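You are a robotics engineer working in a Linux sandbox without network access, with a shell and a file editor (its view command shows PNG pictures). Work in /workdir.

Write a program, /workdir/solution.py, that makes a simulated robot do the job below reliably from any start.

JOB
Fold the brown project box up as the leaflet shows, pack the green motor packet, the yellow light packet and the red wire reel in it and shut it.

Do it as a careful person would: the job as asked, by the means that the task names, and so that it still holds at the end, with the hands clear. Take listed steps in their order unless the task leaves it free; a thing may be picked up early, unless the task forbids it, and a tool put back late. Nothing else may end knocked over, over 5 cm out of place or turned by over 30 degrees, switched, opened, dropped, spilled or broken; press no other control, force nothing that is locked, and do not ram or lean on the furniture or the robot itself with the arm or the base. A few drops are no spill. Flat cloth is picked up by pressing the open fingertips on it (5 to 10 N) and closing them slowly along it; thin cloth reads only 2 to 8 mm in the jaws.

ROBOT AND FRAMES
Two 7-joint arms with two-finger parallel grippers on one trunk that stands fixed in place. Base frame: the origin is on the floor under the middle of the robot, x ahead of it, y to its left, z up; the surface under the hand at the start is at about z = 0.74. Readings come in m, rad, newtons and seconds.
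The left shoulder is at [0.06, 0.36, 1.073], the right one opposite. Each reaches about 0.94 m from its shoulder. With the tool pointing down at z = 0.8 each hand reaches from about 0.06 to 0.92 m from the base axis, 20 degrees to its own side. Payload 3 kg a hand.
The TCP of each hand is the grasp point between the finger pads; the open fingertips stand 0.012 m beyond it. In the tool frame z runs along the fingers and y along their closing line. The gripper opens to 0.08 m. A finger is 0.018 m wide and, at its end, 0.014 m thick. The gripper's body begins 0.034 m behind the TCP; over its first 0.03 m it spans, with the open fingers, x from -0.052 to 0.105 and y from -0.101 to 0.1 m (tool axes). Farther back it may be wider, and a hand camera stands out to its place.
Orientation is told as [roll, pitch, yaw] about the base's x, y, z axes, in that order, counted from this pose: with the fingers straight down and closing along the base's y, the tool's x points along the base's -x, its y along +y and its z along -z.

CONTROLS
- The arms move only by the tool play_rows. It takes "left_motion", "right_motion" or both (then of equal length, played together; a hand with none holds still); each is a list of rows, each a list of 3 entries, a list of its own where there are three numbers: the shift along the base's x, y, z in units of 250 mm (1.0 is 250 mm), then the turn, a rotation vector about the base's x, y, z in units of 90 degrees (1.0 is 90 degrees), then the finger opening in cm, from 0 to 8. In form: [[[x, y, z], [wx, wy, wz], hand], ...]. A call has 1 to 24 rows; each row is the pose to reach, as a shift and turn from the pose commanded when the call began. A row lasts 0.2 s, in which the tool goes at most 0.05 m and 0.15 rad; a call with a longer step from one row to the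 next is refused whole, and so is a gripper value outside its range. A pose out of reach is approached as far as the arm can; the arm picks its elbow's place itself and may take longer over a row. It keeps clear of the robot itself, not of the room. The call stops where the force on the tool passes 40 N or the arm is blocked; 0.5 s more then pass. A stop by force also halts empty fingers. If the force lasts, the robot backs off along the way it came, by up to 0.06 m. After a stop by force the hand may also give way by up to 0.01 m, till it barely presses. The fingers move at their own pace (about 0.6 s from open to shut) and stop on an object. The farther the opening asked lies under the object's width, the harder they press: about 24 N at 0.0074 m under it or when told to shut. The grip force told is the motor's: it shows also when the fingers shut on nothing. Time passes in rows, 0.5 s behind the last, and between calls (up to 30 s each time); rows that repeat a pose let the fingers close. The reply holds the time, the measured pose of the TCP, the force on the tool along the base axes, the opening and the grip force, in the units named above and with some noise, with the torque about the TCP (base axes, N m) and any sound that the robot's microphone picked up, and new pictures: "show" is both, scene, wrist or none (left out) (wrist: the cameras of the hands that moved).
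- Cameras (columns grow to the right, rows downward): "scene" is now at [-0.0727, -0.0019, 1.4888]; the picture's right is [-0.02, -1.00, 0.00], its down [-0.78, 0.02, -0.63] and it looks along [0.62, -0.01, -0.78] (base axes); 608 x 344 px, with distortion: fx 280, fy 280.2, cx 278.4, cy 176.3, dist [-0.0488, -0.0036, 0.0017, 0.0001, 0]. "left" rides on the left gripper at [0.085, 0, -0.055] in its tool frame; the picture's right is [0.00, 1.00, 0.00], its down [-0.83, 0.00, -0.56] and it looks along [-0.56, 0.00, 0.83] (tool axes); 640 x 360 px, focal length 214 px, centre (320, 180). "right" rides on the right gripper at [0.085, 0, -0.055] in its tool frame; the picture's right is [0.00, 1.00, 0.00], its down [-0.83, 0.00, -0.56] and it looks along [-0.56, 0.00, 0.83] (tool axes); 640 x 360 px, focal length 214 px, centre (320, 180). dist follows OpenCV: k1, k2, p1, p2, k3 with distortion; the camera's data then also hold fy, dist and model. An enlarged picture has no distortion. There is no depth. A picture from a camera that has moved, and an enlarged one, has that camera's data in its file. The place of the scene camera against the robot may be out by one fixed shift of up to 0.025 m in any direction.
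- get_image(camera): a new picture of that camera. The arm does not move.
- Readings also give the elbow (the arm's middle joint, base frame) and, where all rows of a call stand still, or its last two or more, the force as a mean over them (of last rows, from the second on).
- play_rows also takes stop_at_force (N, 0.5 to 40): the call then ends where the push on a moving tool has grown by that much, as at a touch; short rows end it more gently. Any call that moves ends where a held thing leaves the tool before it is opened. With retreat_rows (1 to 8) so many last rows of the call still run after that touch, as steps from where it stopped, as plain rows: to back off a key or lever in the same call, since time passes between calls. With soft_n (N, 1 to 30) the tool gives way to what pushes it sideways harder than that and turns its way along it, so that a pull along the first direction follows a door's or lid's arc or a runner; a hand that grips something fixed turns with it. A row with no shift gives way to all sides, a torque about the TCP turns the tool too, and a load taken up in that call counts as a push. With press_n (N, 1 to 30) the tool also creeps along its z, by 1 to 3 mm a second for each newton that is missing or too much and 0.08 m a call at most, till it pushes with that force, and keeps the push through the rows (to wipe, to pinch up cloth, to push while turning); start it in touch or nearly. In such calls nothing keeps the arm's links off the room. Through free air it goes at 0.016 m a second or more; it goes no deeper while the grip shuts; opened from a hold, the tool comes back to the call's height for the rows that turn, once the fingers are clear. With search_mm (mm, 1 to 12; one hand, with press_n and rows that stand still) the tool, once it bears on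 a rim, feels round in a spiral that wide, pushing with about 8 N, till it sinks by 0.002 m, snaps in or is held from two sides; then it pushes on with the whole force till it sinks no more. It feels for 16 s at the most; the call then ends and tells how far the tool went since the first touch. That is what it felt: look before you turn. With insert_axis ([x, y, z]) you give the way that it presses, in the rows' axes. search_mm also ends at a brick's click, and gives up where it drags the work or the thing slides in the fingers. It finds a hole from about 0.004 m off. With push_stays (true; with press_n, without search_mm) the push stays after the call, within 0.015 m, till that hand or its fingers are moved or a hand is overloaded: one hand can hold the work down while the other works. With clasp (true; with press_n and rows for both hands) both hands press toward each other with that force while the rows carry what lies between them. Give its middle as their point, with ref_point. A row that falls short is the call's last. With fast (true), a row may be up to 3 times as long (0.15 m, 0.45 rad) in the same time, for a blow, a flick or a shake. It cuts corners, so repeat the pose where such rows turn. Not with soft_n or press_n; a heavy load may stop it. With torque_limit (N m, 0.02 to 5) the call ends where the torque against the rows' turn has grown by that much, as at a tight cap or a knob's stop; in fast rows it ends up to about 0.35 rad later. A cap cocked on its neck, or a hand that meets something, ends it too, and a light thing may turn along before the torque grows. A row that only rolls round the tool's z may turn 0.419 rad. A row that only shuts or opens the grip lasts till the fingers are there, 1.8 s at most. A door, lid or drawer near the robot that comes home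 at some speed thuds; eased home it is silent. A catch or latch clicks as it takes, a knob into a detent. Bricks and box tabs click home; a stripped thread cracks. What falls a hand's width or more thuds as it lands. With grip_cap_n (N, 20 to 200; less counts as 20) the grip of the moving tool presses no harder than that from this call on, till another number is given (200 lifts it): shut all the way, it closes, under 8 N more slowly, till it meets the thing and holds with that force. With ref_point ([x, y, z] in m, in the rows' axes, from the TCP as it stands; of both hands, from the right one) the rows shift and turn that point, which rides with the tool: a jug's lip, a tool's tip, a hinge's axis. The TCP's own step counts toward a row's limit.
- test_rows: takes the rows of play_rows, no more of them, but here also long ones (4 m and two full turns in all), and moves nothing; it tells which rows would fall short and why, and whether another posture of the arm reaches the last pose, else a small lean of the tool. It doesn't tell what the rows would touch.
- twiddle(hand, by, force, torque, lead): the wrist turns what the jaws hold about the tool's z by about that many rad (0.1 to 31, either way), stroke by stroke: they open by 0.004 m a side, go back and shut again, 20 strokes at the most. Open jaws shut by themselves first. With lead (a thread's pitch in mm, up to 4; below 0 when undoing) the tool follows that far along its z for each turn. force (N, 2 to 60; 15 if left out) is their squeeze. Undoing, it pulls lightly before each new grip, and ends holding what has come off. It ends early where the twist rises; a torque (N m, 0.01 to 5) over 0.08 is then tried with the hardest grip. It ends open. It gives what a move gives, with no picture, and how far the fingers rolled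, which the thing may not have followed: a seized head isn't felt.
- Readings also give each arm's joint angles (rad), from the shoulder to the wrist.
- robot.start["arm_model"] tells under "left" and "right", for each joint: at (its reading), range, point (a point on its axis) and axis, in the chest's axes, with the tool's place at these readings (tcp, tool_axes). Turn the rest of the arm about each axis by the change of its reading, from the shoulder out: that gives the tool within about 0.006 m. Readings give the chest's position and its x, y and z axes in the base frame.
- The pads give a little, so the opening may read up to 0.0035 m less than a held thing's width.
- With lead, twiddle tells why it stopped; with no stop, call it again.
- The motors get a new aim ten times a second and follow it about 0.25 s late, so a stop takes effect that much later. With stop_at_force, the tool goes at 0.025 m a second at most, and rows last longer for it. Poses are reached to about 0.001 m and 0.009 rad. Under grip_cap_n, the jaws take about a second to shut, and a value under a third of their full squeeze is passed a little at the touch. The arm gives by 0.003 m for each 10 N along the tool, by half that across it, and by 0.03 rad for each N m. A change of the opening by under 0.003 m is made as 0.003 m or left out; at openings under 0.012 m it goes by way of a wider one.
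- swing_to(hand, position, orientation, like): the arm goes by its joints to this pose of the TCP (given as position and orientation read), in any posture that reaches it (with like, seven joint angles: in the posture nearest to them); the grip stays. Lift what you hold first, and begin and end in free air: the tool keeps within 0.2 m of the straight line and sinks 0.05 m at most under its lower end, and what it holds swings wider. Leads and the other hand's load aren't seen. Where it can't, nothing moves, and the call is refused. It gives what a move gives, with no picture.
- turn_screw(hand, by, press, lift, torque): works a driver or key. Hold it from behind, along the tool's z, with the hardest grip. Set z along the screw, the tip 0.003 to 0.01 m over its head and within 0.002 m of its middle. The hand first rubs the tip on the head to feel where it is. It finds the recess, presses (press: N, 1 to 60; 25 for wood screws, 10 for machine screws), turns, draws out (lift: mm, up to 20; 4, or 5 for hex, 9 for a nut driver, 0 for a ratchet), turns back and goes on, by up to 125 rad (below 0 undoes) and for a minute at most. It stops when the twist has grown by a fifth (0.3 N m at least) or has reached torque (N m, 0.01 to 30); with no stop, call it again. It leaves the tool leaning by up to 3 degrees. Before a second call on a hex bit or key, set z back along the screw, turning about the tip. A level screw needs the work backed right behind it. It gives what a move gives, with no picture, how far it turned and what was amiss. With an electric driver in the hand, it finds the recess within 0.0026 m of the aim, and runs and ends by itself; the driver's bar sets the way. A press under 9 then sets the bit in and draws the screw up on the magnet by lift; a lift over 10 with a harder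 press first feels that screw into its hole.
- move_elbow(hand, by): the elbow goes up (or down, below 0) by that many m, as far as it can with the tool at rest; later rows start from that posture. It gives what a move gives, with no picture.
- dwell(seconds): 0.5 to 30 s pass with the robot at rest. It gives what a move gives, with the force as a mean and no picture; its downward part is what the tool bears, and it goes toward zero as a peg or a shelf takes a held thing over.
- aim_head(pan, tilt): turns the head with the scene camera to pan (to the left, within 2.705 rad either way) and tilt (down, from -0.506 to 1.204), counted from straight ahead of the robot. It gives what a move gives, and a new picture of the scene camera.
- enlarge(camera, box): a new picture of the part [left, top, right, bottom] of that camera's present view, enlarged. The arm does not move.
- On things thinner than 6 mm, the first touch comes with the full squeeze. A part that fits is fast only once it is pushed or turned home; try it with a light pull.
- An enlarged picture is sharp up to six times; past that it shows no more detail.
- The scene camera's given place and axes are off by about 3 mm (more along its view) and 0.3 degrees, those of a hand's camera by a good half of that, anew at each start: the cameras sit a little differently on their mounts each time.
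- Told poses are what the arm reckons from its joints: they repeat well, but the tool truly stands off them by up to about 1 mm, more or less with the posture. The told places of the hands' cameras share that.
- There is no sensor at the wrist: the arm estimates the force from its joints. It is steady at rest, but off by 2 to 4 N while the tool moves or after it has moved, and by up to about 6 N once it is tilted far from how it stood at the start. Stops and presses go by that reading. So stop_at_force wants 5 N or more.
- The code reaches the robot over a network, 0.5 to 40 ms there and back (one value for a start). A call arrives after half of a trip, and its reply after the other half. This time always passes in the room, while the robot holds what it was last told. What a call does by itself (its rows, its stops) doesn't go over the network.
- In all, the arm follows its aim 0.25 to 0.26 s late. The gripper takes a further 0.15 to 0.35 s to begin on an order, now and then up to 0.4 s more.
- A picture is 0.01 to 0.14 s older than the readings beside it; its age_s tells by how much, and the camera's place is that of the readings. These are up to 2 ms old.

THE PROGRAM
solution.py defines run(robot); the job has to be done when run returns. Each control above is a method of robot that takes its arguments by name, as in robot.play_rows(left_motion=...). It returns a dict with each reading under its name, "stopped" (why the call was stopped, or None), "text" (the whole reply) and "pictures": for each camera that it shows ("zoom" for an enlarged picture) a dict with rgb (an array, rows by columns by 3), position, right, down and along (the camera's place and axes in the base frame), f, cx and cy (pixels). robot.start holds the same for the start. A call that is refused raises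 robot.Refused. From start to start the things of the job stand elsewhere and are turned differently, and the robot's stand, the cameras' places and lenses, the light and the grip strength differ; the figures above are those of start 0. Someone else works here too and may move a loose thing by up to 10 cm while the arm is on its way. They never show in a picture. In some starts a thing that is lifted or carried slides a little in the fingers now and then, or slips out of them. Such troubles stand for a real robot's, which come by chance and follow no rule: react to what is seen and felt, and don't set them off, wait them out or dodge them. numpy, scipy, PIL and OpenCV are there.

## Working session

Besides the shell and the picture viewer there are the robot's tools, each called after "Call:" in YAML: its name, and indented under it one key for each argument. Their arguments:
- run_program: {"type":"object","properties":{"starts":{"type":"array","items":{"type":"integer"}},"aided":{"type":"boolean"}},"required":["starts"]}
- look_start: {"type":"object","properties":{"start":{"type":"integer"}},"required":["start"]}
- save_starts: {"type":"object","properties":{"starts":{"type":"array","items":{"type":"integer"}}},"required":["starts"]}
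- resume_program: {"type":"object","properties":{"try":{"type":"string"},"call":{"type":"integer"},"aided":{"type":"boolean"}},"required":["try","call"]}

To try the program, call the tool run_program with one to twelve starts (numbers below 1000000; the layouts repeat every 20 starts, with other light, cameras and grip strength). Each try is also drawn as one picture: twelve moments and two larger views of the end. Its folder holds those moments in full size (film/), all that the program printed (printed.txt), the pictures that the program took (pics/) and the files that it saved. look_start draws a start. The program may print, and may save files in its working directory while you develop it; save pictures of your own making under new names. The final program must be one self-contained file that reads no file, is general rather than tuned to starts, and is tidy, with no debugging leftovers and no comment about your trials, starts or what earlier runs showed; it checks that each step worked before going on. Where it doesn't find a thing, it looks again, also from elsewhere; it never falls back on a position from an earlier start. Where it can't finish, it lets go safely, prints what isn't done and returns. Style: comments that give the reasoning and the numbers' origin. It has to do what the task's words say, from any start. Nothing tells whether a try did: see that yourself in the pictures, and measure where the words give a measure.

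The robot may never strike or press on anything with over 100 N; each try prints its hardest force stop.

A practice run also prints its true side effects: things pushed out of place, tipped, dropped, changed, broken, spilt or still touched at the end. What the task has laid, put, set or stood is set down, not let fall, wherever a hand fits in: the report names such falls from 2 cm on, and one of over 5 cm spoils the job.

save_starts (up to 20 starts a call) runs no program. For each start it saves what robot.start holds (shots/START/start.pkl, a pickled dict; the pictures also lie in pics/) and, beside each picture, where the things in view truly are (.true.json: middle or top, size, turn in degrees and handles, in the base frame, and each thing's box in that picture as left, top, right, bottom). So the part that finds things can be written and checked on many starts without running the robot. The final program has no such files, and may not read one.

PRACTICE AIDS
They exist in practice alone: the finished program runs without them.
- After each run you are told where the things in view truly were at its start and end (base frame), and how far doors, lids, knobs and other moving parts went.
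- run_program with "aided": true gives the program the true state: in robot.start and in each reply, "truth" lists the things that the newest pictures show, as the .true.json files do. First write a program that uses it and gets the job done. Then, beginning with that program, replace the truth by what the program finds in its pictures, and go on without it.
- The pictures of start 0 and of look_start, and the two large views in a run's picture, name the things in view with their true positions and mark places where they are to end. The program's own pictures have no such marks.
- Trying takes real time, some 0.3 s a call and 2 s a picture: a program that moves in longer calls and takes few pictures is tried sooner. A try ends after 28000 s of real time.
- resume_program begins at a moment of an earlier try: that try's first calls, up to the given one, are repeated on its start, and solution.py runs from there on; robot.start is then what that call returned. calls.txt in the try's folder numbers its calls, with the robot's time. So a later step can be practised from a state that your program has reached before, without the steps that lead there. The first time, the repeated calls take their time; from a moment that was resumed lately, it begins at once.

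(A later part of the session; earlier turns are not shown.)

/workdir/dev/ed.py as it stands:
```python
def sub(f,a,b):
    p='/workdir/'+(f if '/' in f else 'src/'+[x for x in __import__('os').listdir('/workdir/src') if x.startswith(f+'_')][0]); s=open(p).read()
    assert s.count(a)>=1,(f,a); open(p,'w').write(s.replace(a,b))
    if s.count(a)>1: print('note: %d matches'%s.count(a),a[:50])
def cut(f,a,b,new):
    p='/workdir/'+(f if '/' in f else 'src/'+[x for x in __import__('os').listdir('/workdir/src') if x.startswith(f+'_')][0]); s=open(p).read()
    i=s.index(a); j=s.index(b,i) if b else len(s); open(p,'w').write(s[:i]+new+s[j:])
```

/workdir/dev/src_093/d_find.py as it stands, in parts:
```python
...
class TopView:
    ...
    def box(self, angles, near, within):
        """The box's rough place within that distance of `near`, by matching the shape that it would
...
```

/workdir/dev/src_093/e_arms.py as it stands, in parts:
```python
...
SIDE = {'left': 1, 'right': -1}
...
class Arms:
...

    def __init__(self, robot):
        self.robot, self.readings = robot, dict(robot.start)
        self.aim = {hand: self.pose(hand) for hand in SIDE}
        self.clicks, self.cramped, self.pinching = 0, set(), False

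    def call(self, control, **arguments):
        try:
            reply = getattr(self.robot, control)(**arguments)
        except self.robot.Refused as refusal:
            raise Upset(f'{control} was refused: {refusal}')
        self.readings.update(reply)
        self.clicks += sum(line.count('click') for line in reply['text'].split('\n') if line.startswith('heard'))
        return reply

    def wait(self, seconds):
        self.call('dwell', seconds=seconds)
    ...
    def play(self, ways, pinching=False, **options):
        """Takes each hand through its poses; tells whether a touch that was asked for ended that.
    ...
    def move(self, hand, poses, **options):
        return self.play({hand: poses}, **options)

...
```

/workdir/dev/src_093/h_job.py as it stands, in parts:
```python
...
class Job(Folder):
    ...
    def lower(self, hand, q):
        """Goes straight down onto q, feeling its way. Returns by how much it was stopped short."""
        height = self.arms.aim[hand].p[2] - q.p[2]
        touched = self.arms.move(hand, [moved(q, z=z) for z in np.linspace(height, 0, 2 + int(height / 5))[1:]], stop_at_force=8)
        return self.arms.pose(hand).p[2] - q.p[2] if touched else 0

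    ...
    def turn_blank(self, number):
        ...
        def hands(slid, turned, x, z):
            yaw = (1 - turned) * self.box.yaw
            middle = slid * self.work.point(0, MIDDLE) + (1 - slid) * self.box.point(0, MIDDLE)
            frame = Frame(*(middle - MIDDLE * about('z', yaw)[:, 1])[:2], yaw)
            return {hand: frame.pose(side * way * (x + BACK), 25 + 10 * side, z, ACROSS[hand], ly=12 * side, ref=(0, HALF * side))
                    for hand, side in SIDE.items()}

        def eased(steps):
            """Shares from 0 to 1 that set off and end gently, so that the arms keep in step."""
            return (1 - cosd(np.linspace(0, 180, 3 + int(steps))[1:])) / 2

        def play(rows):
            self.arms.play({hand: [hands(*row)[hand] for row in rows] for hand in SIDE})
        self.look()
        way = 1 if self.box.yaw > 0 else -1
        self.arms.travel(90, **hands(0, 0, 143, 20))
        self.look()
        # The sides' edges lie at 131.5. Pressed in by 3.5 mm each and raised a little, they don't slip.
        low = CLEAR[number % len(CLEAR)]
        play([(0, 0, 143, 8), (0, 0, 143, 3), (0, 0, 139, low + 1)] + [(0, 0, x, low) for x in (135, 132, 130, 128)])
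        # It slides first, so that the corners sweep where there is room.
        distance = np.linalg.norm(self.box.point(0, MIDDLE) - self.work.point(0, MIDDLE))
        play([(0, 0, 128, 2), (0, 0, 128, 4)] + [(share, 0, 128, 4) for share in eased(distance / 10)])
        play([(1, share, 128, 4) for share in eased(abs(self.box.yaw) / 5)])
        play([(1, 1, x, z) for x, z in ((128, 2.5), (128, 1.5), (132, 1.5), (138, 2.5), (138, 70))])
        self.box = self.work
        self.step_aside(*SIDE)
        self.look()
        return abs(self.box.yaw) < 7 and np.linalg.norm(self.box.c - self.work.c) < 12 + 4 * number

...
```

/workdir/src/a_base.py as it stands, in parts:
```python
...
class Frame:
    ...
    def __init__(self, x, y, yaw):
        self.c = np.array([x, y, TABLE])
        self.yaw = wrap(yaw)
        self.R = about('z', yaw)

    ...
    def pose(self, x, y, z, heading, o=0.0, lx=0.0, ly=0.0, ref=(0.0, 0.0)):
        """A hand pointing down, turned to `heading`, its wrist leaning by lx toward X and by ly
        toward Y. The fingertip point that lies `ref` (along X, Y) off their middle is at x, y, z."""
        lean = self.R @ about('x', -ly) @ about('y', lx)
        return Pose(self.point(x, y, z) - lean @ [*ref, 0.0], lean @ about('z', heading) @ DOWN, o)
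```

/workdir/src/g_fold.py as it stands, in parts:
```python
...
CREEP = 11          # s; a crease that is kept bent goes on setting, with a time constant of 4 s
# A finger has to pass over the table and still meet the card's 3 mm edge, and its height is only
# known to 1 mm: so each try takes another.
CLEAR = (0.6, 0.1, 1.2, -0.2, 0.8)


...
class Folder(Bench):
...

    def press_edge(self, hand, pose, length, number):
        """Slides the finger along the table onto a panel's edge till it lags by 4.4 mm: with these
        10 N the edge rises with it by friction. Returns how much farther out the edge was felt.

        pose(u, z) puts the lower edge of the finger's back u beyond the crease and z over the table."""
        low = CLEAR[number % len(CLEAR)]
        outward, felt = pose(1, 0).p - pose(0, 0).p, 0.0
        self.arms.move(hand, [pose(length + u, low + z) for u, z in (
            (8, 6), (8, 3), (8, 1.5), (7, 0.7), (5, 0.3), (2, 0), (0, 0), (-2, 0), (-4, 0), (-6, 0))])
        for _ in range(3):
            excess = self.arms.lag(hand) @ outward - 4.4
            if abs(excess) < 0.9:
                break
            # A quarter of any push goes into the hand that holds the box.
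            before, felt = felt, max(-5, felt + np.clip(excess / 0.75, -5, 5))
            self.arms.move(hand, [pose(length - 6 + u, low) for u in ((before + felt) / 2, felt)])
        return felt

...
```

```bash
cd /workdir; cat src/b_view.py src/c_model.py src/d_find.py
```

```text
# ---------------------------------------------------------------- pictures

class View:
    """A picture with its camera. `fix` corrects the camera's mount: a shift and a turn (rad) in
    its own axes. Hues are log(red / green) and log(green / blue), less the table's, `white`."""

    def __init__(self, picture, fix, white):
        self.picture, self.fix = picture, fix
        rgb = picture['rgb'].astype(np.float32)
        self.axes = np.array([picture['right'], picture['down'], picture['along']])
        self.place = 1000 * np.array(picture['position'])
        # Ratios of the channels don't change with shade, and a colour cast only shifts their logs.
        red, green, blue = np.log(cv2.GaussianBlur(rgb, (0, 0), 0.8) + 4).transpose(2, 0, 1)
        self.hue = np.dstack([red - green, green - blue]) - np.float32(white)
        self.brown = self.hue.sum(2)
        self.light = np.log(rgb.mean(2) + 4)

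    def project(self, points, fix=None):
        fix = self.fix if fix is None else fix
        d = ((points - self.place) @ self.axes.T - fix[:3]) @ matrix(fix[3:])
        xy = d[..., :2] / np.maximum(d[..., 2:], 1.0)
        k1, k2, p1, p2, _ = self.picture.get('dist', np.zeros(5))
        x, y = np.moveaxis(np.clip(xy, -2, 2), -1, 0)
        r2 = x * x + y * y
        xy = xy * (1 + k1 * r2 + k2 * r2 * r2)[..., None] + np.stack(
            [2 * p1 * x * y + p2 * (r2 + 2 * x * x), p1 * (r2 + 2 * y * y) + 2 * p2 * x * y], -1)
        return self.picture['f'] * xy + [self.picture['cx'] - 0.5, self.picture['cy'] - 0.5]

    def on_plane(self, uv, z):
        """The point at height z that shows at this pixel."""
        eye = self.place + self.fix[:3] @ self.axes
        to_base = matrix(self.fix[3:]).T @ self.axes
        aim = np.zeros(2)
        for _ in range(5):
            aim += (uv - self.project(eye + 500 * np.r_[aim, 1] @ to_base)) / self.picture['f']
        ray = np.r_[aim, 1] @ to_base
        return eye + ray * (z - eye[2]) / min(ray[2], -1e-3)

    def scale(self, point):
        """Pixels per mm at that point."""
        return self.picture['f'] / max((point - self.place) @ self.axes[2], 30.0)

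    @staticmethod
    def sample(image, uv):
        """The image at these pixels, nan outside it."""
        if image.ndim == 3:
            return np.stack([View.sample(layer, uv) for layer in image.transpose(2, 0, 1)], -1)
        return ndimage.map_coordinates(image, [uv[..., 1], uv[..., 0]], order=1, cval=np.nan)


# ---------------------------------------------------------------- the blank

def whole(*half):
    """An outline from its right half."""
    return np.array([*half, *[(-x, y) for x, y in half[::-1]]], float)


def panels():
    """name: (parent, a point of the crease, the crease's direction, convex outline) of the flat
    blank, measured in rectified close-ups. The card is 3 thick and bends about its middle."""
    found = {'floor': (None, (0, 0), (1, 0), whole((89, -56.6), (89, 56.6))),
             'front wall': ('floor', (0, -56.6), (-1, 0), whole((90.3, -99.6), (90.3, -56.6))),
             'wall top': ('front wall', (0, -99.6), (-1, 0), whole((86.5, -106.5), (86.5, -99.6))),
             'inner wall': ('wall top', (0, -106.5), (-1, 0), whole((83.7, -145.5), (86.5, -106.5))),
             'back wall': ('floor', (0, 56.6), (1, 0), whole((89, 56.6), (89, 99.6))),
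             'lid': ('back wall', (0, 99.6), (1, 0), whole((84.7, 99.6), (84.7, 202.7))),
             'flap': ('lid', (0, 202.7), (1, 0), whole((79, 202.7), (67, 237.3)))}
    for s, end in ((-1, 'near '), (1, 'far ')):
        for name, parent, point, axis, outline in (
                ('side', 'floor', (89, 0), (0, -s), ((89, -53), (131.5, -53), (131.5, 53), (89, 53))),
                ('front ear', end + 'side', (0, -53), (-1, 0),
                 ((93, -53), (93, -107.6), (121, -107.6), (130, -87), (130, -53))),
                ('back ear', end + 'side', (0, 53), (1, 0),
                 ((93, 53), (130, 53), (130, 86), (120.5, 103.5), (93, 103.5))),
                ('tab', 'inner wall', (0, -145.5), (-1, 0), ((32, -145.5), (34, -148.7), (66, -148.7), (68, -145.5))),
                ('wing', 'lid', (84.7, 0), (0, -s),
                 ((84.7, 105), (98, 111.5), (110, 128), (120, 146.5), (120, 183), (84.7, 196)))):
            found[end + name] = (parent, (s * point[0], point[1]), axis, np.array(outline, float) * [s, 1])
    return found


PANELS = panels()


def folded(angles):
    """name: (R, t) that takes a panel from the flat blank to its place at these crease angles."""
    placed = {None: (np.eye(3), np.zeros(3))}
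    for name, (parent, point, axis, _) in PANELS.items():
        R, t = placed[parent]
        turn = matrix(np.radians(angles.get(name, 0.0)) * np.array([*axis, 0.0]))
        point = np.array([*point, 1.5])
        placed[name] = (R @ turn, R @ (point - turn @ point) + t)
    return placed


def slab(outline, height):
    return np.array([[x, y, z] for z in (0.0, height) for x, y in outline])


def silhouette(view, solids):
    cover = np.zeros(view.light.shape, np.uint8)
    for corners in solids:
        uv = np.clip(view.project(corners), -5000, 5000)
        cv2.fillConvexPoly(cover, cv2.convexHull(np.round(16 * uv).astype(np.int32)), 1, shift=4)
    return cover


def rim(view, solids):
    """Points along the joint silhouette of convex solids, given by their corners.

    Each is (solid, corner, next corner, share of the way between them) and comes with its
    outward normal in the picture."""
    points, normals, pixels = [], [], []
    for k, corners in enumerate(solids):
        uv = np.clip(view.project(corners), -5000, 5000)
        hull = cv2.convexHull(uv.astype(np.float32), returnPoints=False).ravel()
        for i, j in zip(hull, np.roll(hull, -1)):
            along = uv[j] - uv[i]
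            count = int(np.linalg.norm(along) / 5)
            for share in (np.arange(count) + 0.5) / max(count, 1):
                points.append((k, i, j, share))
                normals.append(np.array([along[1], -along[0]]) / np.linalg.norm(along))
                pixels.append(uv[i] + share * along)
    points, normals, pixels = np.reshape(points, (-1, 4)), np.reshape(normals, (-1, 2)), np.reshape(pixels, (-1, 2))
    cover = silhouette(view, solids).astype(np.float32)
    free = np.all([view.sample(cover, pixels + d * normals) < 0.1 for d in (2.5, 5, 8)], 0)
    return points[free], normals[free]


def on_rim(points, solids):
    first = np.cumsum([0] + [len(s) for s in solids])[points[:, 0].astype(int)]
    corners, share = np.vstack(solids), points[:, 3:]
    return corners[first + points[:, 1].astype(int)] * (1 - share) + corners[first + points[:, 2].astype(int)] * share


def edge_offsets(image, uv, normals, reach, contrast):
    """How far along each normal `image` falls most steeply; nan where it falls by less than
    `contrast`, as where a hand is in the way."""
    steps = np.arange(-reach - 3, reach + 3.01, 0.5)
    across = normals[:, ::-1] * [1, -1]
    profile = np.mean([View.sample(image, (uv + t * across)[:, None] + steps[:, None] * normals[:, None])
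                       for t in (-2, 0, 2)], 0)
    seen = ~np.isnan(profile).any(1)
    profile = np.nan_to_num(profile)
    slope = -ndimage.gaussian_filter1d(profile, 2, axis=1, order=1, mode='nearest')
    rows, at = np.arange(len(uv)), slope[:, 6:-6].argmax(1) + 6
    before, peak, after = (slope[rows, at + d] for d in (-1, 0, 1))
    fine = np.clip((after - before) / (2 * np.maximum(2 * peak - before - after, 1e-9)), -1, 1)
    seen &= (profile[rows, at - 6] - profile[rows, at + 6] > contrast) & (peak >= np.maximum(before, after))
    return np.where(seen, steps[at] + 0.5 * fine, np.nan)


def align(views, shape, start, spread, reaches, contrast=0.17):
    """Moves a model onto the edges in pictures (robust Gauss-Newton).

    views: (view, image that is high on the thing, its camera's fix as a function of the unknowns).
    shape: the model's solids as a function of the unknowns, which are held to `start` by `spread`.
    reaches: how far edges are sought in each round, in mm.
    Returns the unknowns and, for each view, the share of the rim that has an edge within 1.5 mm."""
    start, spread = np.array(start, float), np.array(spread, float)
    x = start.copy()
    for reach in reaches:
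        nudged = [x + 0.01 * d for d in np.diag(spread)]
        solids, others = shape(x), [shape(y) for y in nudged]
        rows, misses = [], []
        for view, image, fix in views:
            view.fix = fix(x)
            points, normals = rim(view, solids)
            if not len(points):
                return x, np.zeros(len(views))
            places = on_rim(points, solids)
            uv, scale = view.project(places), view.scale(places.mean(0))
            misses.append(edge_offsets(image, uv, normals, max(2.5, round(reach * scale)), contrast) / scale)
            rows.append(np.transpose([((view.project(on_rim(points, s), fix(y)) - uv) * normals).sum(1)
                                      for s, y in zip(others, nudged)]) / (0.01 * scale))
        # Neighbouring points share their errors: a picture is worth some 60 measurements to 1 mm.
        worth = np.concatenate([~np.isnan(miss) * min(1, 60 / len(miss)) for miss in misses])
        J, miss, step = np.vstack(rows), np.nan_to_num(np.concatenate(misses)), np.zeros(len(x))
        for soft in (reach, reach / 2, reach / 4, reach / 4):
            weight = worth / (1 + ((miss - J @ step) / max(soft, 0.8)) ** 2) ** 2
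            step = np.linalg.solve(J.T @ (weight[:, None] * J) + np.eye(len(x)),
                                   J.T @ (weight * miss) - (x - start) / spread)
        x = x + step * spread
    return x, np.array([np.mean(abs(miss - J @ step) < 1.5) for miss, J in zip(misses, rows)])


def box_solids(frame, angles):
    placed = folded(angles)
    return [frame.place(slab(panel[3], 3.0) @ placed[name][0].T + placed[name][1]) for name, panel in PANELS.items()]


# ---------------------------------------------------------------- finding things

CARD_HUE = np.array([0.15, 0.18])
MIDDLE = 44.0       # Y of the flat blank's middle


def table_look(view):
    """The table's hue and brightness. Most of what lies in front of the robot is bare table, so
    the commonest hue there is its hue."""
    x, y = np.meshgrid(np.arange(370, 770, 4.0), np.arange(-380, 380, 4.0))
    seen = view.sample(np.dstack([view.hue, view.light]), view.project(np.dstack([x, y, np.full_like(x, TABLE)])))
    seen = seen[~np.isnan(seen[..., 0])]
    look = np.median(seen, 0)
    for _ in range(6):
        look = np.median(seen[np.linalg.norm((seen - look)[:, :2], axis=1) < 0.07], 0)
    return look[:2], look[2]


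def card_and_table(hue):
    """Where hues are those of card, of bare table and of the robot. Card that lies in the shade
    of card is up to twice as brown; the robot is grey, so less brown than the table."""
    brown = hue @ CARD_HUE / (CARD_HUE @ CARD_HUE)
    off = abs(hue @ [CARD_HUE[1], -CARD_HUE[0]]) / np.linalg.norm(CARD_HUE)
    return (brown > 0.5) & (brown < 2.4) & (off < 0.1), (abs(brown) < 0.27) & (off < 0.05), brown < -0.35


class BoxView:
    """A picture of the box, to be held against the model."""

    def __init__(self, view):
        self.view = view
        self.card, self.bare, robot = card_and_table(view.hue)
        self.patches = ndimage.label(self.card)[0]
        self.brown = np.where(ndimage.binary_opening(robot), np.nan, view.brown)
        self.cut = self.brown - view.light / 2      # cut edges are both browner and darker than faces
        self.plain = np.minimum(self.brown, CARD_HUE.sum())     # without the dark seams

    def misfit(self, frame, angles, slack=0):
        """The area (mm2) where card shows in place of table or table in place of card, leaving out
        what lies within `slack` pixels of the model's outline. Brown that hangs together with
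        nothing in that outline, as the leaflet's drawings, is not the box's."""
        cover = silhouette(self.view, box_solids(frame, angles))
        kernel = np.ones((2 * slack + 1,) * 2, np.uint8)
        ours = np.bincount(self.patches[self.card & (cover > 0)], minlength=self.patches.max() + 1) > 0
        wrong = self.bare & (cv2.erode(cover, kernel) > 0) | ours[self.patches] & (cv2.dilate(cover, kernel) == 0)
        return wrong.sum() / self.view.scale(frame.c) ** 2

    def cut_edges(self, frame, angles, name):
        """The length (mm) over which that panel's edges lie on lines that look like cut edges."""
        total, scale = 0.0, self.view.scale(frame.c)
        uv = self.view.project(box_solids(frame, angles)[list(PANELS).index(name)].reshape(2, -1, 3).mean(0))
        for a, b in zip(uv, np.roll(uv, -1, 0)):
            length = np.linalg.norm(b - a)
            pieces = int(length / scale / 8)      # the flutes make a dash every 8 mm or so
            if pieces:
                line = np.linspace(a, b, 8 * pieces).reshape(pieces, 8, 2)
                normal = (b - a)[::-1] * [1, -1] / length
                left, on, right = (View.sample(self.cut, line + 3.2 * scale * d * normal).mean(1) for d in (-1, 0, 1))
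                total += 8 * np.nansum(np.clip((on - np.maximum(left, right)) / 0.2, 0, 1))
        return total

    def crease(self, frame, angles, name):
        """The angles with that crease's fitted anew. The lid's direction shows much better than the
        back wall's, so it is kept while that is tried."""
        def turned(angle):
            lid = angles.get('lid', 0) + (angles.get(name, 0) - angle) * (name == 'back wall')
            return {**angles, 'lid': lid, name: angle}

        def fit(angle):
            # Where a panel shows only by its edge, the angle that was expected wins a near tie.
            score = -self.misfit(frame, turned(angle)) / 10 - 0.15 * abs(angle - angles.get(name, 0))
            # Once the lid is down, the seams round it would pass for its edges.
            return score + (self.cut_edges(frame, turned(angle), name) if angles.get('lid', 0) < 70 else 0)
        rough = max(np.arange(-14 if name.endswith(' ear') else 0, 126, 2.0), key=fit)
        return turned(max(rough + np.arange(-1.5, 2, 0.5), key=fit))

    def place(self, frame, angles, loose, reaches):
        """The box's frame, with the `loose` creases left some play, and the share of its outline that fits."""
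        def shape(x):
            return box_solids(Frame(*x[:3]), {**angles, **dict(zip(loose, x[3:]))})
        x, share = align([(self.view, self.plain if reaches[0] > 5 else self.brown, lambda x: self.view.fix)], shape,
                         [*frame.c[:2], frame.yaw, *map(angles.get, loose)],
                         [reaches[0], reaches[0], reaches[0] / 2] + [3] * len(loose), reaches)
        return Frame(*x[:3]), share[0]


class TopView:
    """The table as seen from straight above, with rows along x and columns along y."""
    STEP = 4.0

    def __init__(self, view):
        x, y = np.meshgrid(np.arange(120, 1100, self.STEP), np.arange(-700, 700, self.STEP), indexing='ij')
        self.xy, self.eye = np.dstack([x, y]), view.place
        uv = view.project(np.dstack([x, y, np.full_like(x, TABLE)]))
        hue = np.nan_to_num(view.sample(view.hue, uv), nan=9.0)
        light = np.nan_to_num(view.sample(ndimage.gaussian_filter(view.light, 1), uv))
        self.card = card_and_table(hue)[0]
        # The floor has the table's hue but little more than half its brightness.
        self.bare = card_and_table(ndimage.gaussian_filter(hue, (1, 1, 0)))[1] & (light > table_look(view)[1] - 0.3)

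    def cell(self, point):
        cell = np.round((np.asarray(point)[..., :2] - self.xy[0, 0]) / self.STEP).astype(int)
        return np.clip(cell, 0, np.array(self.card.shape) - 1)

    def cover(self, frame, angles):
        """The cells that the box hides from the camera."""
        mask = np.zeros(self.card.shape, np.uint8)
        for corners in box_solids(frame, angles):
            shadow = self.eye + (corners - self.eye) * (TABLE - self.eye[2]) / (corners[:, 2:] - self.eye[2])
            cv2.fillConvexPoly(mask, cv2.convexHull(self.cell(shadow)[:, ::-1].astype(np.int32)), 1)
        return mask > 0

    def box(self, angles, near, within):
        """The box's rough place within that distance of `near`, by matching the shape that it would
        show there, and the share of that shape that matches."""
        best, half, allowed = (0.0, None), 62, np.linalg.norm(self.xy - near[:2], axis=2) < within
        row, column = self.cell(near)
        card = np.pad(self.card, half).astype(np.float32)
        for yaw in range(0, 360, 5):
            shift = about('z', yaw)[:2, 1] * MIDDLE
            mask = np.pad(self.cover(Frame(*(self.xy[row, column] - shift), yaw), angles), half)
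            mask = mask[row:row + 2 * half + 1, column:column + 2 * half + 1]
            pattern = 2.0 * mask - ndimage.binary_dilation(mask, iterations=5)
            score = allowed * cv2.matchTemplate(card, pattern.astype(np.float32), cv2.TM_CCORR) / mask.sum()
            if score.max() > best[0]:
                best = (score.max(), Frame(*(self.xy[np.unravel_index(score.argmax(), score.shape)] - shift), yaw))
        return best[::-1]

    def room(self, frame, spots):
        """The x of the table's front edge and, for each cell, how far it is from the other edges
        and from all but the job's things (below zero: how far within them)."""
        ours = self.cover(frame, {})
        for spot in spots:
            ours |= np.linalg.norm(self.xy - spot[:2], axis=2) < 45
        table = ndimage.binary_opening(self.bare, iterations=2)
        # The things' shadows count as table too.
        parts, _ = ndimage.label(table | ndimage.binary_dilation(ours, iterations=4))
        free = parts == parts[tuple(self.cell(frame.c))]
        edge = ((free & table).sum(1) > 200 / self.STEP).argmax()
        free[:edge + 4] = True
        free = ndimage.binary_closing(np.pad(free, 2, 'edge'), iterations=2)[2:-2, 2:-2]
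        # The table's front face and its rounded edge show as the first 20 mm.
        return self.xy[edge, 0, 0] + 20, self.STEP * (ndimage.distance_transform_edt(free) - ndimage.distance_transform_edt(~free))


# A thing's pixels are those whose hue, weighed by `tint`, passes `least`: about halfway between its
# own and those of card and table. The slots keep 4 mm between things, fingers and walls.
Item = namedtuple('Item', 'name size tint least slot')
ITEMS = (Item('green motor packet', (58, 38, 20), (-1.0, 0.0), 0.22, (37, -13)),
         Item('yellow light packet', (55, 36, 18), (-0.3, 1.0), 0.36, (-37, -13)),
         Item('red wire reel', (42, 42, 20), (1.0, -0.6), 0.3, (0, 32)))
Found = namedtuple('Found', 'frame size')       # the frame's X runs along the thing's length


def item_solid(frame, size, floor):
    if size[0] == size[1]:
        # Only the reel's label and wire are red; its white flanges stand 3 mm beyond them.
        outline = (size[0] / 2 - 3) * unit(np.arange(0, 360, 30)).T
    else:
        outline = whole((size[0] / 2, -size[1] / 2), (size[0] / 2, size[1] / 2))
    return frame.place(slab(outline, size[2]) + [0, 0, floor])


def overlap(a, b):
    """Shared area over joint area of two convex outlines."""
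    a, b = (cv2.convexHull(np.float32(points)) for points in (a, b))
    shared = cv2.intersectConvexConvex(a, b)[0]
    return shared / max(cv2.contourArea(a) + cv2.contourArea(b) - shared, 1.0)


def lettering(view):
    """The picture's fine detail."""
    return ndimage.gaussian_filter(view.light, 1) - ndimage.gaussian_filter(view.light, 2.5)


def patches(view, item, gap):
    """(outline, handicap) of each patch in the thing's colour; `gap` pixels of lettering are bridged."""
    tints = {other: view.hue @ np.float32(other.tint) / other.least for other in ITEMS}
    tint, rough = tints[item], abs(lettering(view)) > 0.03
    # Near black, hues are mere grain; and blue would pass for green.
    likely = (tint == np.max(list(tints.values()), 0)) & (view.light > 2.6) & (view.hue[..., 1] > -0.29)
    # Glare may wash out much of a glossy packet, so a patch may also grow into half the tint.
    for mask, handicap in ((likely & (tint > 1), 0), (likely & (tint > 0.5), 0.12)):
        parts, _ = ndimage.label(ndimage.binary_dilation(ndimage.binary_opening(mask), iterations=gap))
        for k, window in enumerate(ndimage.find_objects(parts), 1):
            own = mask[window] & (parts[window] == k)
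            pixels = np.argwhere(own)[:, ::-1] + [window[1].start, window[0].start]
            cut_off = pixels.min() < 2 or (pixels + 2 >= mask.shape[::-1]).any()
            if len(pixels) >= 15 and not cut_off and np.mean(tint[window][own] > 1) > 0.25:
                # A hand may cut a piece of a packet's size out of the green shirt. But that is plain, whereas
                # lettering roughens about half of a thing.
                inside = ndimage.binary_erosion(ndimage.binary_fill_holes(parts[window] == k), iterations=gap + 3)
                plain = rough[window][inside].sum() < 0.42 * inside.sum()
                yield cv2.convexHull(np.float32(pixels))[:, 0], handicap + 0.22 * plain


def find_item(view, item, near, within, floor=0.0):
    """The thing of that colour and shape that lies within this distance of `near`, or None."""
    length, width, height = item.size
    lying = [item.size] if length == width else [item.size, (length, height, width)]
    best = (0.6, None)
    for hull, handicap in patches(view, item, max(1, round(3 * view.scale(near)))):
        for size in lying:
            place = view.on_plane((hull.min(0) + hull.max(0)) / 2, TABLE + floor + size[2] / 2)
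            if np.linalg.norm((place - near)[:2]) > within:
                continue
            for yaw in range(0, 180, 10):
                frame = Frame(*place[:2], yaw)
                # A packet is taken to stand on its side only where that fits clearly better.
                score = overlap(hull, view.project(item_solid(frame, size, floor))) - handicap - 0.08 * (size != item.size)
                if score > best[0]:
                    best = (score, Found(frame, size))
    if best[1] is None:
        return None
    frame, size = best[1]
    # Blur makes a thing look a little larger or smaller: with its size left free, opposite edges count alike.
    x, _ = align([(view, view.hue @ np.float32(item.tint), lambda x: view.fix)],
                 lambda x: [item_solid(Frame(*x[:3]), np.multiply(size, [x[3], x[3], 1]), floor)],
                 [*frame.c[:2], frame.yaw, 1], (3, 3, 8, 0.06), (6, 4, 3), 0.2)
    return Found(Frame(*x[:3]), size)


def drift(before, after, solid, reach=24):
    """By how many mm the lettering on this solid has moved from one picture to the next."""
    a, b = (np.tanh(30 * lettering(view)) for view in (before, after))
    inside = ndimage.binary_erosion(silhouette(before, [solid]), iterations=4)
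    rows, columns = ndimage.find_objects(inside.astype(int))[0]
    window = np.pad(b, reach)[rows.start:rows.stop + 2 * reach, columns.start:columns.stop + 2 * reach]
    score = cv2.matchTemplate(window, (a * inside)[rows, columns], cv2.TM_CCORR)
    return np.linalg.norm(np.subtract(np.unravel_index(score.argmax(), score.shape), reach)) / before.scale(solid.mean(0))
```

```bash
cd /workdir; ls runs | tail -40 | tr '\n' ' '; echo; cat runs/08[4-9]_*/printed.txt runs/09*/printed.txt | grep -E "^(Not yet|While)" | sed 's/row [0-9]*/row N/; s/[0-9.]* N/F N/' | cut -c1-150 | sort | uniq -c | sort -rn
```

```text
080_start1 080_start10 080_start19 080_start4 080_start5 080_start6 081_start19 082_start19 083_start19 084_start11 084_start12 084_start13 084_start14 084_start8 084_start9 087_start1002 087_start1003 087_start1029 087_start11 087_start12 087_start16 087_start17 087_start18 088_start16 089_start16 090_start16 091_start16 092_start11 093_start1020 093_start1021 093_start1022 093_start1023 093_start1024 093_start1025 093_start1026 093_start1027 093_start1030 093_start1031 093_start1035 093_start1039 
      5 While trying to raise the front wall: the box is not where it was.
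      5 While trying to pack the green motor packet: the hand does not see the green motor packet.
      4 While trying to shut the box: the box is not where it was.
      3 While trying to fold the near front ear: stopped in rowF N (left hand): the force on the tool passed its limit at 40 N (the readings are from after th
      3 Not yet able to fold the far wing.
      2 While trying to turn the blank: stopped in rowF N (right hand): the force on the tool passed its limit at 40 N (the readings are from after the stop);
      2 While trying to raise the front wall: stopped in rowF N (right hand): the force on the tool passed its limit at 40 N (the readings are from after the 
      2 While trying to clear the table round the blank: the hand does not see the yellow light packet.
      2 Not yet able to raise the front wall.
      1 While trying to turn the blank: stopped in rowF N (left hand): the force on the tool passed its limit at 40 N (the readings are from after the stop); 
      1 While trying to shut the box: stopped in rowF N (right hand): the force on the tool passed its limit at 40 N (the readings are from after the stop); t
      1 While trying to shut the box: stopped in rowF N (left hand): the force on the tool passed its limit at 40 N (the readings are from after the stop); th
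      1 While trying to raise the front wall: stopped in rowF N (left hand): the force on the tool passed its limit at 40 N (the readings are from after the s
      1 While trying to raise the back wall: stopped in rowF N (left hand): the force on the tool passed its limit at 40 N (the readings are from after the st
      1 While trying to pack the red wire reel: the fingers missed the red wire reel.
      1 While trying to fold the far wing: the box is not where it was.
      1 While trying to clear the table round the blank: the green motor packet is not to be seen.
      1 While trying to bring the things round to the front: the thing has slid in the fingers.
      1 Not yet able to fold the near wing.
```

```bash
cd /workdir; cat dev/build; cat dev/hook.py; cat dev/lg
```

```text
#!/usr/bin/env python3
# build [final] [until=WORDS] [from=RUNDIR:WORDS] [v] [extra=FILE]
import sys, glob, re
o=dict((a.split('=',1)+[1])[:2] for a in sys.argv[1:])
s=''.join(open(f).read() for f in sorted(glob.glob('/workdir/src/?_*.py')))
if 'final' not in o:
    states=[]
    for spec in o.get('from','').split(',') if 'from' in o else []:
        run,frm=spec.split(':'); f=sorted(glob.glob('/workdir/runs/%s/state_*%s*.b64'%(run,frm.replace(' ','_'))))[0]; states.append((open(f).read(),frm)); print(f)
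    s+='\n\nSTATES=%r\nUNTIL=%r\nVERBOSE=%r\n'%(states,o.get('until'),int(o.get('v',0)))+open('/workdir/dev/hook.py').read()
    if 'extra' in o: s+=open('/workdir/dev/'+o['extra']).read()
compile(s,'solution.py','exec'); open('/workdir/solution.py','w').write(s); print(len(s.split('\n')),'lines')


# ================= development hook (not part of the final program)
import pickle, zlib, base64, os
np.set_printoptions(precision=1, suppress=True, linewidth=250)
OURS = ['brown project box'] + [i.name for i in ITEMS]
class Dev: n = 0; truth = {}; fresh = set(); log = open('log.txt', 'w'); t = 0; job = None; frm = None
def L(*a): print('#%d t%.0f' % (Dev.n, Dev.t), *a, file=Dev.log, flush=True)
def tname(n): return 'brown project box ' + n.replace('near wing', 'left lid wing').replace('far wing', 'right lid wing').replace('near ', 'left ').replace('far ', 'right ').replace('flap', 'lid flap')
def ab(n): return {'floor': 'FL', 'flap': 'Fp', 'lid': 'Li', 'far wing': 'fW', 'near wing': 'nW'}.get(n) or ''.join(w[0] if w in ('near', 'far') else w[0].upper() for w in n.split())
def tangles(): return {n: Dev.truth[tname(n)]['now'] for n in PANELS if tname(n) in Dev.truth}
def tbox():
    b = Dev.truth.get('brown project box')
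    return b and Frame(b['centre'][0] * 1000, b['centre'][1] * 1000, b['yaw'])
def note(r):
    Dev.t = r.get('time_s', Dev.t); Dev.fresh = set()
    for t in r.get('truth') or []:
        old = Dev.truth.get(t['name'])
        if old and t['name'] in OURS and np.linalg.norm(np.subtract(t['centre'], old['centre'])) > .02 and min(np.linalg.norm(np.subtract(t['centre'], Dev.job.arms.readings[h + '_position'])) for h in SIDE) > .05 and 'inside' not in t['name']:
            L('MOVED', t['name'], old['centre'], t['centre'])
        Dev.truth[t['name']] = t; Dev.fresh.add(t['name'])
_call = Arms.call
def call(self, control, **a):
    r = _call(self, control, **a); Dev.n += 1; note(r)
    if r.get('stopped'): L('STOP', r['stopped'][:110], hands())
    for l in r['text'].split('\n'):
        if l.startswith('heard'): L(l[:100])
    if control == 'play_rows':
        for l in r['text'].split('\n'):
            if not re.match(r'(left_|right_|chest|head|time_s|heard|stopped|truth|(left|right) joints allow|played|nothing|stops so far)', l) and l.strip(): L('TEXT', l[:300])
    if VERBOSE and control in ('play_rows', 'dwell'): L('   ', hands(), angs(), joints(self) if VERBOSE > 1 else '')
    return r
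Arms.call = call
_play = Arms.play
def joints(self): return ' '.join('%s[%s] e%s' % (h[0], I(np.degrees(self.readings[h + '_joint angles'])), I(1000 * np.array(self.readings[h + '_elbow']))) for h in SIDE)
def play(self, ways, **k):
    try: return _play(self, ways, **k)
    except Upset as u:
        if 'short' in str(u):
            L('SHORT', hands(), 'lag', [I(self.lag(h)) for h in ways], joints(self))
            try: L('TEST', self.robot.test_rows(**{h + '_motion': [[[0, 0, 0], [0, 0, 0], self.aim[h].o / 10]] for h in ways})['text'][:400]); Dev.n += 1
            except Exception as e: L('TEST', e)
        raise
Arms.play = play
I = lambda v: ','.join('%d' % round(x) for x in v)
def hands():
    j = Dev.job; F = tbox() or j.box
    return ' '.join('%s %s o%.0f F%s' % (h[0], I(F.local(j.arms.pose(h).p)), j.arms.pose(h).o, I(np.array(j.arms.readings[h + '_contact_force']) @ F.R)) for h in SIDE)
def angs(): return ' '.join('%s%.0f' % (ab(n), a) for n, a in tangles().items() if abs(a) > 1.5 and not (n in Dev.job.locked and abs(a - 90) < 3.5))
def err():
    j = Dev.job; T = tbox()
    return 'box %s y%.1f' % (I(j.box.c[:2]), j.box.yaw) + (' e%s %.1f' % (T.local(j.box.c)[:2], wrap(j.box.yaw - T.yaw)) + (' TILT%g' % Dev.truth['brown project box']['tilt'] if Dev.truth['brown project box']['tilt'] else '') if T else '')
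_place = BoxView.place
def place(self, frame, angles, loose, reaches):
    r = _place(self, frame, angles, loose, reaches); Dev.share = r[1]; Dev.mis = self.misfit(r[0], angles, 4); return r
BoxView.place = place
_look = Bench.look
def look(self, *creases):
    self.follow(); before = dict(box=(*self.box.c[:2], self.box.yaw), angles=dict(self.angles), loose=self.loose(), creases=creases, fix=self.fix['scene'], hue=self.white, held=bool(self.held))
    try: _look(self, *creases)
    finally:
        T = tangles(); B = tbox()
        pickle.dump(dict(before, truth=T, tbox=B and (*B.c[:2], B.yaw)), open('look_%03d.pkl' % Dev.n, 'wb'))
        L('look', err(), 'sh%.2f mis%.0f' % (Dev.share, Dev.mis), ' '.join('%s=%.0f/%s' % (ab(n), self.angles.get(n, 0), '%.0f' % T[n] if n in T else '?') for n in creases), '|', angs() if creases else '')
Bench.look = look
_align = align
def align(views, *a, **k):
    x, s = _align(views, *a, **k)
    if len(views) > 3: L('calib', (100 * s).round(), x[3:6], x[6:9] * 1000, x[9:12], x[15:18])
    return x, s
_find = find_item
def find_item(view, item, near, within, floor=0.0):
    f = _find(view, item, near, within, floor); t = Dev.truth.get(item.name)
    L('find', item.name.split()[0], 'f%.0f' % view.picture['f'], f and '%s y%.0f h%d' % (I(f.frame.c[:2]), f.frame.yaw, f.size[2]), t and f and 'e%s %.0f' % (f.frame.c[:2] - np.array(t['centre'][:2]) * 1000, wrap(2 * (f.frame.yaw - t['yaw'])) / 2), t and 'z%.0f t%g' % (t['centre'][2] * 1000 - 740, t['tilt']))
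    return f
Job.find_item = staticmethod(find_item)
_edge = Folder.press_edge
def press_edge(self, *a):
    f = _edge(self, *a); L('edge felt %.1f' % f, hands()); return f
Folder.press_edge = press_edge
_print = print
def print(*a, **k):
    if 'file' not in k: L('PRINT', *a)
    _print(*a, **k)
_drift = drift
def drift(*a):
    d = _drift(*a); j = Dev.job; t = Dev.truth.get(j.load[1].name); L('drift %.1f' % d, t and 'hang %.1f' % (j.arms.pose(j.load[0]).p[2] - 1000 * t['foot_top_z'][0])); return d
def freeze(j):
    fr = lambda F: F and (*F.c[:2], F.yaw)
    return dict(n=Dev.n, t=Dev.t, fix=j.fix, hue=j.white, box=fr(j.box), angles=j.angles, locked=j.locked, work=fr(j.work), edge=j.edge, room=None if j.room is None else np.clip(j.room, -100, 100).astype('i1'),
                found={i.name: (fr(f.frame), f.size) for i, f in j.found.items() if f}, held=j.held and (*j.held[:2], tuple(j.held[2]), fr(j.held[3])), aim={h: tuple(q) for h, q in j.arms.aim.items()}, clicks=j.arms.clicks,
                scene=j.scene and {k: v for k, v in j.scene.picture.items() if k != 'rgb'}, truth=Dev.truth)
def thaw(j, s):
    Dev.n = s['n']; Dev.truth = s['truth']; j.fix = s['fix']; j.white = s["hue"] if isinstance(s["hue"], dict) else {c: np.array(s["hue"], float) for c in j.fix}; j.box = Frame(*s['box']); j.angles = s['angles']; j.locked = s['locked']; j.work = Frame(*s['work']); j.edge = s['edge']; j.room = s['room'].astype(float)
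    j.found = {i: Found(Frame(*s['found'][i.name][0]), s['found'][i.name][1]) for i in ITEMS if i.name in s['found']}
    j.held = s['held'] and (*s['held'][:2], Pose(*s['held'][2]), Frame(*s['held'][3])); j.arms.aim = {h: Pose(*q) for h, q in s['aim'].items()}; j.arms.clicks = s['clicks']
    j.scene = View(dict(s['scene'], rgb=np.full((344, 608, 3), 99, "u1")), j.fix["scene"], np.zeros(2)); j.top = TopView(j.scene)
_attempt = Bench.attempt
def attempt(self, what, *a, **k):
    if Dev.job is None:
        Dev.job = self; note(self.arms.readings)
        if STATES and self.arms.readings['time_s'] > 0:
            ss = [(pickle.loads(zlib.decompress(base64.b64decode(s))), w) for s, w in STATES]
            s, Dev.frm = min(ss, key=lambda sw: sum(np.linalg.norm(sw[0]['aim'][h][0] - self.arms.pose(h).p) for h in SIDE) + abs(sw[0].get('t', Dev.t) - Dev.t))
            thaw(self, s)
    if Dev.frm and Dev.frm not in what: return
    Dev.frm = None
    open('state_%03d_%s.b64' % (Dev.n, what.replace(' ', '_')), 'wb').write(base64.b64encode(zlib.compress(pickle.dumps(freeze(self)))))
    if UNTIL and UNTIL in what: L('END', err(), angs()); raise StopIteration
    L('==', what, joints(self.arms) if VERBOSE else ''); _attempt(self, what, *a, **k)
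    if 'things' in what: L('work', I(self.work.c[:2]), 'edge', self.edge, err())
Bench.attempt = attempt
_run = run
def run(robot):
    try: _run(robot)
    except StopIteration: return
    Dev.job.box_view(Dev.job.box, 60); B = tbox()
    L('FINAL', err(), angs(), B and [(I(B.local(np.array(t['centre']) * 1000)), t['tilt']) for t in [Dev.truth.get(i.name) for i in ITEMS] if t])
#!/bin/bash
# lg RUN START FROM TO
f=$(ls -d /workdir/runs/$1*_start$2)/log.txt
sed -n "/$3/,/${4:-NEVER}/p" $f | grep -v 'stops so far' | sed 's/stopped in //; s/the force on the tool //; s/(the readings are.*now //; s/; the commanded pose[^l]*l[i ]* l /  l /; s/PRINT While trying to /! /' | cut -c1-${W:-190}
```

```bash
cd /workdir; cat > /tmp/e.py <<'EOF'
exec(open('/workdir/dev/ed.py').read())
sub('g', '''# A finger has to pass over the table and still meet the card's 3 mm edge, and its height is only
# known to 1 mm: so each try takes another.
CLEAR = (0.6, 0.1, 1.2, -0.2, 0.8)
''', '')
sub('g', '''    def press_edge(self, hand, pose, length, number):''', '''    def __init__(self, robot):
        super().__init__(robot)
        self.clear, self.scraped = None, False

    def skim(self, ways, number):
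        """Takes the hands along ways(height), just over the table.

        A finger has to pass over that and still meet the card's 3 mm edge, and its height is only known
        to 1 mm: so a further try goes higher if the last one was stopped, and else lower."""
        self.clear = np.clip(self.clear + (0.5 if self.scraped else -0.4), 0.1, 1.8) if number and self.clear else 0.9
        self.scraped = True
        self.arms.play(ways(self.clear))
        self.scraped = False

    def press_edge(self, hand, pose, length, number):''')
sub('g', '''        low = CLEAR[number % len(CLEAR)]
        outward, felt = pose(1, 0).p - pose(0, 0).p, 0.0
        self.arms.move(hand, [pose(length + u, low + z) for u, z in (
            (8, 6), (8, 3), (8, 1.5), (7, 0.7), (5, 0.3), (2, 0), (0, 0), (-2, 0), (-4, 0), (-6, 0))])
''', '''        outward, felt = pose(1, 0).p - pose(0, 0).p, 0.0
        self.skim(lambda low: {hand: [pose(length + u, low + z) for u, z in (
            (8, 6), (8, 3), (8, 1.5), (7, 0.7), (5, 0.3), (2, 0), (0, 0), (-2, 0), (-4, 0), (-6, 0))]}, number)
''')
sub('g', "[pose(length - 6 + u, low) for u in", "[pose(length - 6 + u, self.clear) for u in")
sub('h', '''        def play(rows):
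            self.arms.play({hand: [hands(*row)[hand] for row in rows] for hand in SIDE})
''', '''        def ways(rows):
            return {hand: [hands(*row)[hand] for row in rows] for hand in SIDE}
''')
sub('h', '''        low = CLEAR[number % len(CLEAR)]
        play([(0, 0, 143, 8), (0, 0, 143, 3), (0, 0, 139, low + 1)] + [(0, 0, x, low) for x in (135, 132, 130, 128)])
''', '''        self.skim(lambda low: ways([(0, 0, 143, 8), (0, 0, 143, 3), (0, 0, 139, low + 1)]
                                   + [(0, 0, x, low) for x in (135, 132, 130, 128)]), number)
''')
sub('h', '''        play([(0, 0, 128, 2), (0, 0, 128, 4)] + [(share, 0, 128, 4) for share in eased(distance / 10)])
        play([(1, share, 128, 4) for share in eased(abs(self.box.yaw) / 5)])
        play([(1, 1, x, z) for x, z in ((128, 2.5), (128, 1.5), (132, 1.5), (138, 2.5), (138, 70))])
''', '''        self.arms.play(ways([(0, 0, 128, 2), (0, 0, 128, 4)] + [(share, 0, 128, 4) for share in eased(distance / 10)]))
        self.arms.play(ways([(1, share, 128, 4) for share in eased(abs(self.box.yaw) / 5)]))
        self.arms.play(ways([(1, 1, x, z) for x, z in ((128, 2.5), (128, 1.5), (132, 1.5), (138, 2.5), (138, 70))]))
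''')
EOF
python3 /tmp/e.py; grep -n CLEAR src/*; for s in 1027 1035 1020 1021; do echo == $s; W=200 dev/lg 093 $s "== fold the near front ear" "== raise the front" | sed 's/ l\[.*//' | head -14; done
```

```text
== 1027
#124 t197 == fold the near front ear
#125 t200     l 1,104,6 o80 F3,4,20 r -98,-93,7 o50 F-1,0,0 nS88 nFE-12 nBE-13 fS88 fFE-12 fBE-12
#126 t202 STOP row 11 (left hand): passed its limit at 40 N (the readings are from after the l -1,98,7 o80 F-2,3,1 r -27,-65,9 o20 F-2,0,0
#126 t202     l -1,98,7 o80 F-2,3,1 r -27,-65,9 o20 F-2,0,0 nS94 nFE94 nBE-13 fS88 fFE-12 fBE-12
#126 t202 ! fold the near front ear: row 11 (left hand): passed its limit at 40 N the measured one.
#127 t205     l -1,98,7 o80 F-2,2,1 r -27,-66,109 o32 F-2,-1,-2 nS94 nFE94 nBE-13 fS88 fFE-12 fBE-12
#128 t208     l -1,98,109 o80 F0,1,0 r -27,-66,109 o32 F-1,-2,-2 nS94 nFE94 nBE-13 fS88 fFE-12 fBE-12
#129 t211     l -83,439,230 o80 F-2,2,0 r -56,-361,230 o80 F0,0,0 nS94 nFE94 nBE-13 fS88 fFE-12 fBE-12
#135 t211 look box 518,-42 y-2.0 e[ 0.3 -0.3] -0.0 sh0.91 mis31 nS=95/94 nFE=94/94 | nS94 nFE94 nBE-13 fS88 fFE-12 fBE-12
#136 t217     l 1,103,20 o80 F-1,1,2 r -56,-361,230 o80 F-1,-1,0 nS94 nFE94 nBE-13 fS88 fFE-12 fBE-12
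#137 t217 look box 519,-43 y-2.1 e[ 0.5 -0.7] -0.1 sh0.70 mis439  | 
#138 t220     l 1,103,6 o80 F-5,4,24 r -56,-361,230 o80 F-1,-1,0 nS94 nFE94 nBE-13 fS88 fFE-12 fBE-12
#139 t220 look box 518,-43 y-2.1 e[ 0.1 -0.6] -0.1 sh0.72 mis497  | 
#140 t223     l 1,103,6 o80 F-4,3,23 r -100,-21,30 o50 F-1,0,0 nS94 nFE94 nBE-13 fS88 fFE-12 fBE-12
== 1035
#103 t175 == fold the near front ear
#104 t178     l -1,102,6 o80 F4,2,18 r -98,-95,7 o50 F0,-1,0 nS88 nFE-13 nBE-13 fS89 fFE-14 fBE-14
#105 t181 STOP row 11 (left hand): passed its limit at 40 N (the readings are from after the l 0,98,6 o80 F-1,2,2 r -28,-62,8 o20 F0,-1,-1
#105 t181     l 0,98,6 o80 F-1,2,2 r -28,-62,8 o20 F0,-1,-1 nS94 nFE94 nBE-13 fS89 fFE-14 fBE-14
#105 t181 ! fold the near front ear: row 11 (left hand): passed its limit at 40 N the measured one.
#106 t184     l -1,98,6 o80 F0,1,0 r -28,-63,110 o32 F1,-2,-1 nS94 nFE94 nBE-13 fS89 fFE-14 fBE-14
#107 t186     l -1,98,109 o80 F0,1,1 r -28,-63,110 o32 F1,-1,-1 nS94 nFE94 nBE-13 fS89 fFE-14 fBE-14
#108 t190     l -49,503,229 o80 F0,0,1 r -7,-297,230 o80 F-1,-2,-1 nS94 nFE94 nBE-13 fS89 fFE-14 fBE-14
#114 t190 look box 473,-106 y-3.2 e[-0.1 -0.7] -0.2 sh0.91 mis39 nS=95/94 nFE=94/94 | nS94 nFE94 nBE-13 fS89 fFE-14 fBE-14
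#115 t196     l 1,103,20 o80 F0,1,1 r -7,-297,230 o80 F0,-1,1 nS94 nFE94 nBE-13 fS89 fFE-14 fBE-14
#116 t196 look box 473,-106 y-3.2 e[-0.1 -1.2] -0.2 sh0.73 mis519  | 
#117 t198     l 1,103,6 o80 F-3,6,24 r -8,-297,230 o80 F0,-2,1 nS94 nFE94 nBE-13 fS89 fFE-14 fBE-14
#118 t198 look box 473,-106 y-3.2 e[-0.1 -1.2] -0.2 sh0.73 mis627  | 
#119 t202     l 1,103,6 o80 F-3,5,24 r -99,-21,30 o50 F0,-1,0 nS89 nFE55 nBE-13 fS89 fFE-14 fBE-14
== 1020
#103 t170 == fold the near front ear
#104 t173     l -1,102,6 o80 F4,4,23 r -97,-95,7 o50 F2,1,4 nS88 nFE-12 nBE-12 fS88 fFE-12 fBE-12
#105 t176     l -1,102,6 o80 F5,4,23 r -32,-58,8 o19 F2,3,1 nS80 nFE105 nBE-12 fS88 fFE-12 fBE-12
#106 t179     l -1,102,6 o80 F5,3,23 r -80,-26,24 o20 F-1,1,1 nS90 nFE155 nBE-12 fS88 fFE-12 fBE-12
#107 t185     l -1,102,6 o80 F5,3,22 r -80,-26,24 o20 F-1,1,0 nS90 nFE155 nBE-12 fS88 fFE-12 fBE-12
#108 t186     l -1,102,6 o80 F4,4,22 r -70,-72,59 o46 F1,0,2 nS88 nFE91 nBE-12 fS88 fFE-12 fBE-12
#109 t188     l -1,102,6 o80 F5,4,23 r -21,-248,101 o80 F1,1,2 nS88 nFE91 nBE-12 fS88 fFE-12 fBE-12
#110 t188 look box 527,-51 y0.5 e[ 0.3 -1.1] 0.5 sh0.74 mis509 nFE=90/91 | nS88 nFE91 nBE-12 fS88 fFE-12 fBE-12
#110 t188 == fold the far front ear
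#111 t192     l -1,102,6 o80 F4,4,24 r 98,-92,7 o50 F1,-2,2 nS88 nFE91 nBE-12 fS88 fFE-12 fBE-12
#112 t194     l -1,102,6 o80 F4,4,23 r 33,-58,7 o20 F0,2,0 nS88 nFE91 nBE-12 fS79 fFE104 fBE-12
#113 t197     l -1,102,6 o80 F4,4,23 r 80,-25,24 o20 F3,0,3 nS88 nFE91 nBE-12 fS90 fFE155 fBE-12
#114 t204     l -1,102,6 o80 F4,4,23 r 80,-25,24 o20 F2,0,3 nS88 nFE91 nBE-12 fS90 fFE155 fBE-12
#115 t206     l 0,102,6 o80 F3,2,21 r 74,-69,60 o46 F1,0,1 nS88 nFE91 nBE-12 fS88 fFE90 fBE-12
== 1021
#113 t184 == fold the near front ear
#114 t187     l 0,103,6 o79 F4,2,20 r -97,-94,7 o50 F-1,-1,1 nS88 nFE-12 nBE-12 fS88 fFE-11 fBE-12
#115 t190     l 0,103,6 o79 F4,2,20 r -32,-59,8 o20 F-1,1,2 nS79 nFE105 nBE-12 fS88 fFE-11 fBE-12
#116 t193     l 0,103,6 o79 F4,2,20 r -79,-27,24 o20 F-1,-1,3 nS90 nFE156 nBE-12 fS88 fFE-11 fBE-12
#117 t200     l -1,103,6 o79 F4,2,20 r -80,-27,24 o20 F-1,-1,3 nS90 nFE156 nBE-12 fS88 fFE-11 fBE-12
#118 t202     l 1,102,6 o79 F3,1,21 r -72,-69,61 o46 F-3,1,0 nS89 nFE91 nBE-12 fS88 fFE-11 fBE-12
#119 t204     l 1,102,6 o79 F3,0,21 r -24,-246,100 o80 F-3,0,0 nS89 nFE91 nBE-12 fS88 fFE-11 fBE-12
#120 t204 look box 529,-52 y0.5 e[ 0.8 -1.5] -0.5 sh0.70 mis580 nFE=91/91 | nS89 nFE91 nBE-12 fS88 fFE-11 fBE-12
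#120 t204 == fold the far front ear
#121 t208     l 1,102,6 o80 F3,1,20 r 97,-96,7 o50 F-1,-1,2 nS89 nFE91 nBE-12 fS88 fFE-11 fBE-12
#122 t211     l 1,102,6 o80 F3,0,21 r 32,-59,8 o20 F-1,0,1 nS89 nFE91 nBE-12 fS79 fFE105 fBE-12
#123 t213     l 1,102,6 o80 F3,0,20 r 81,-27,24 o20 F0,1,0 nS89 nFE91 nBE-12 fS91 fFE155 fBE-12
#124 t220     l -1,103,6 o80 F3,0,21 r 81,-25,24 o20 F-1,1,0 nS89 nFE91 nBE-12 fS91 fFE156 fBE-12
#125 t222     l 0,102,6 o80 F3,-1,19 r 75,-70,60 o46 F-2,0,1 nS89 nFE91 nBE-12 fS88 fFE91 fBE-12
```

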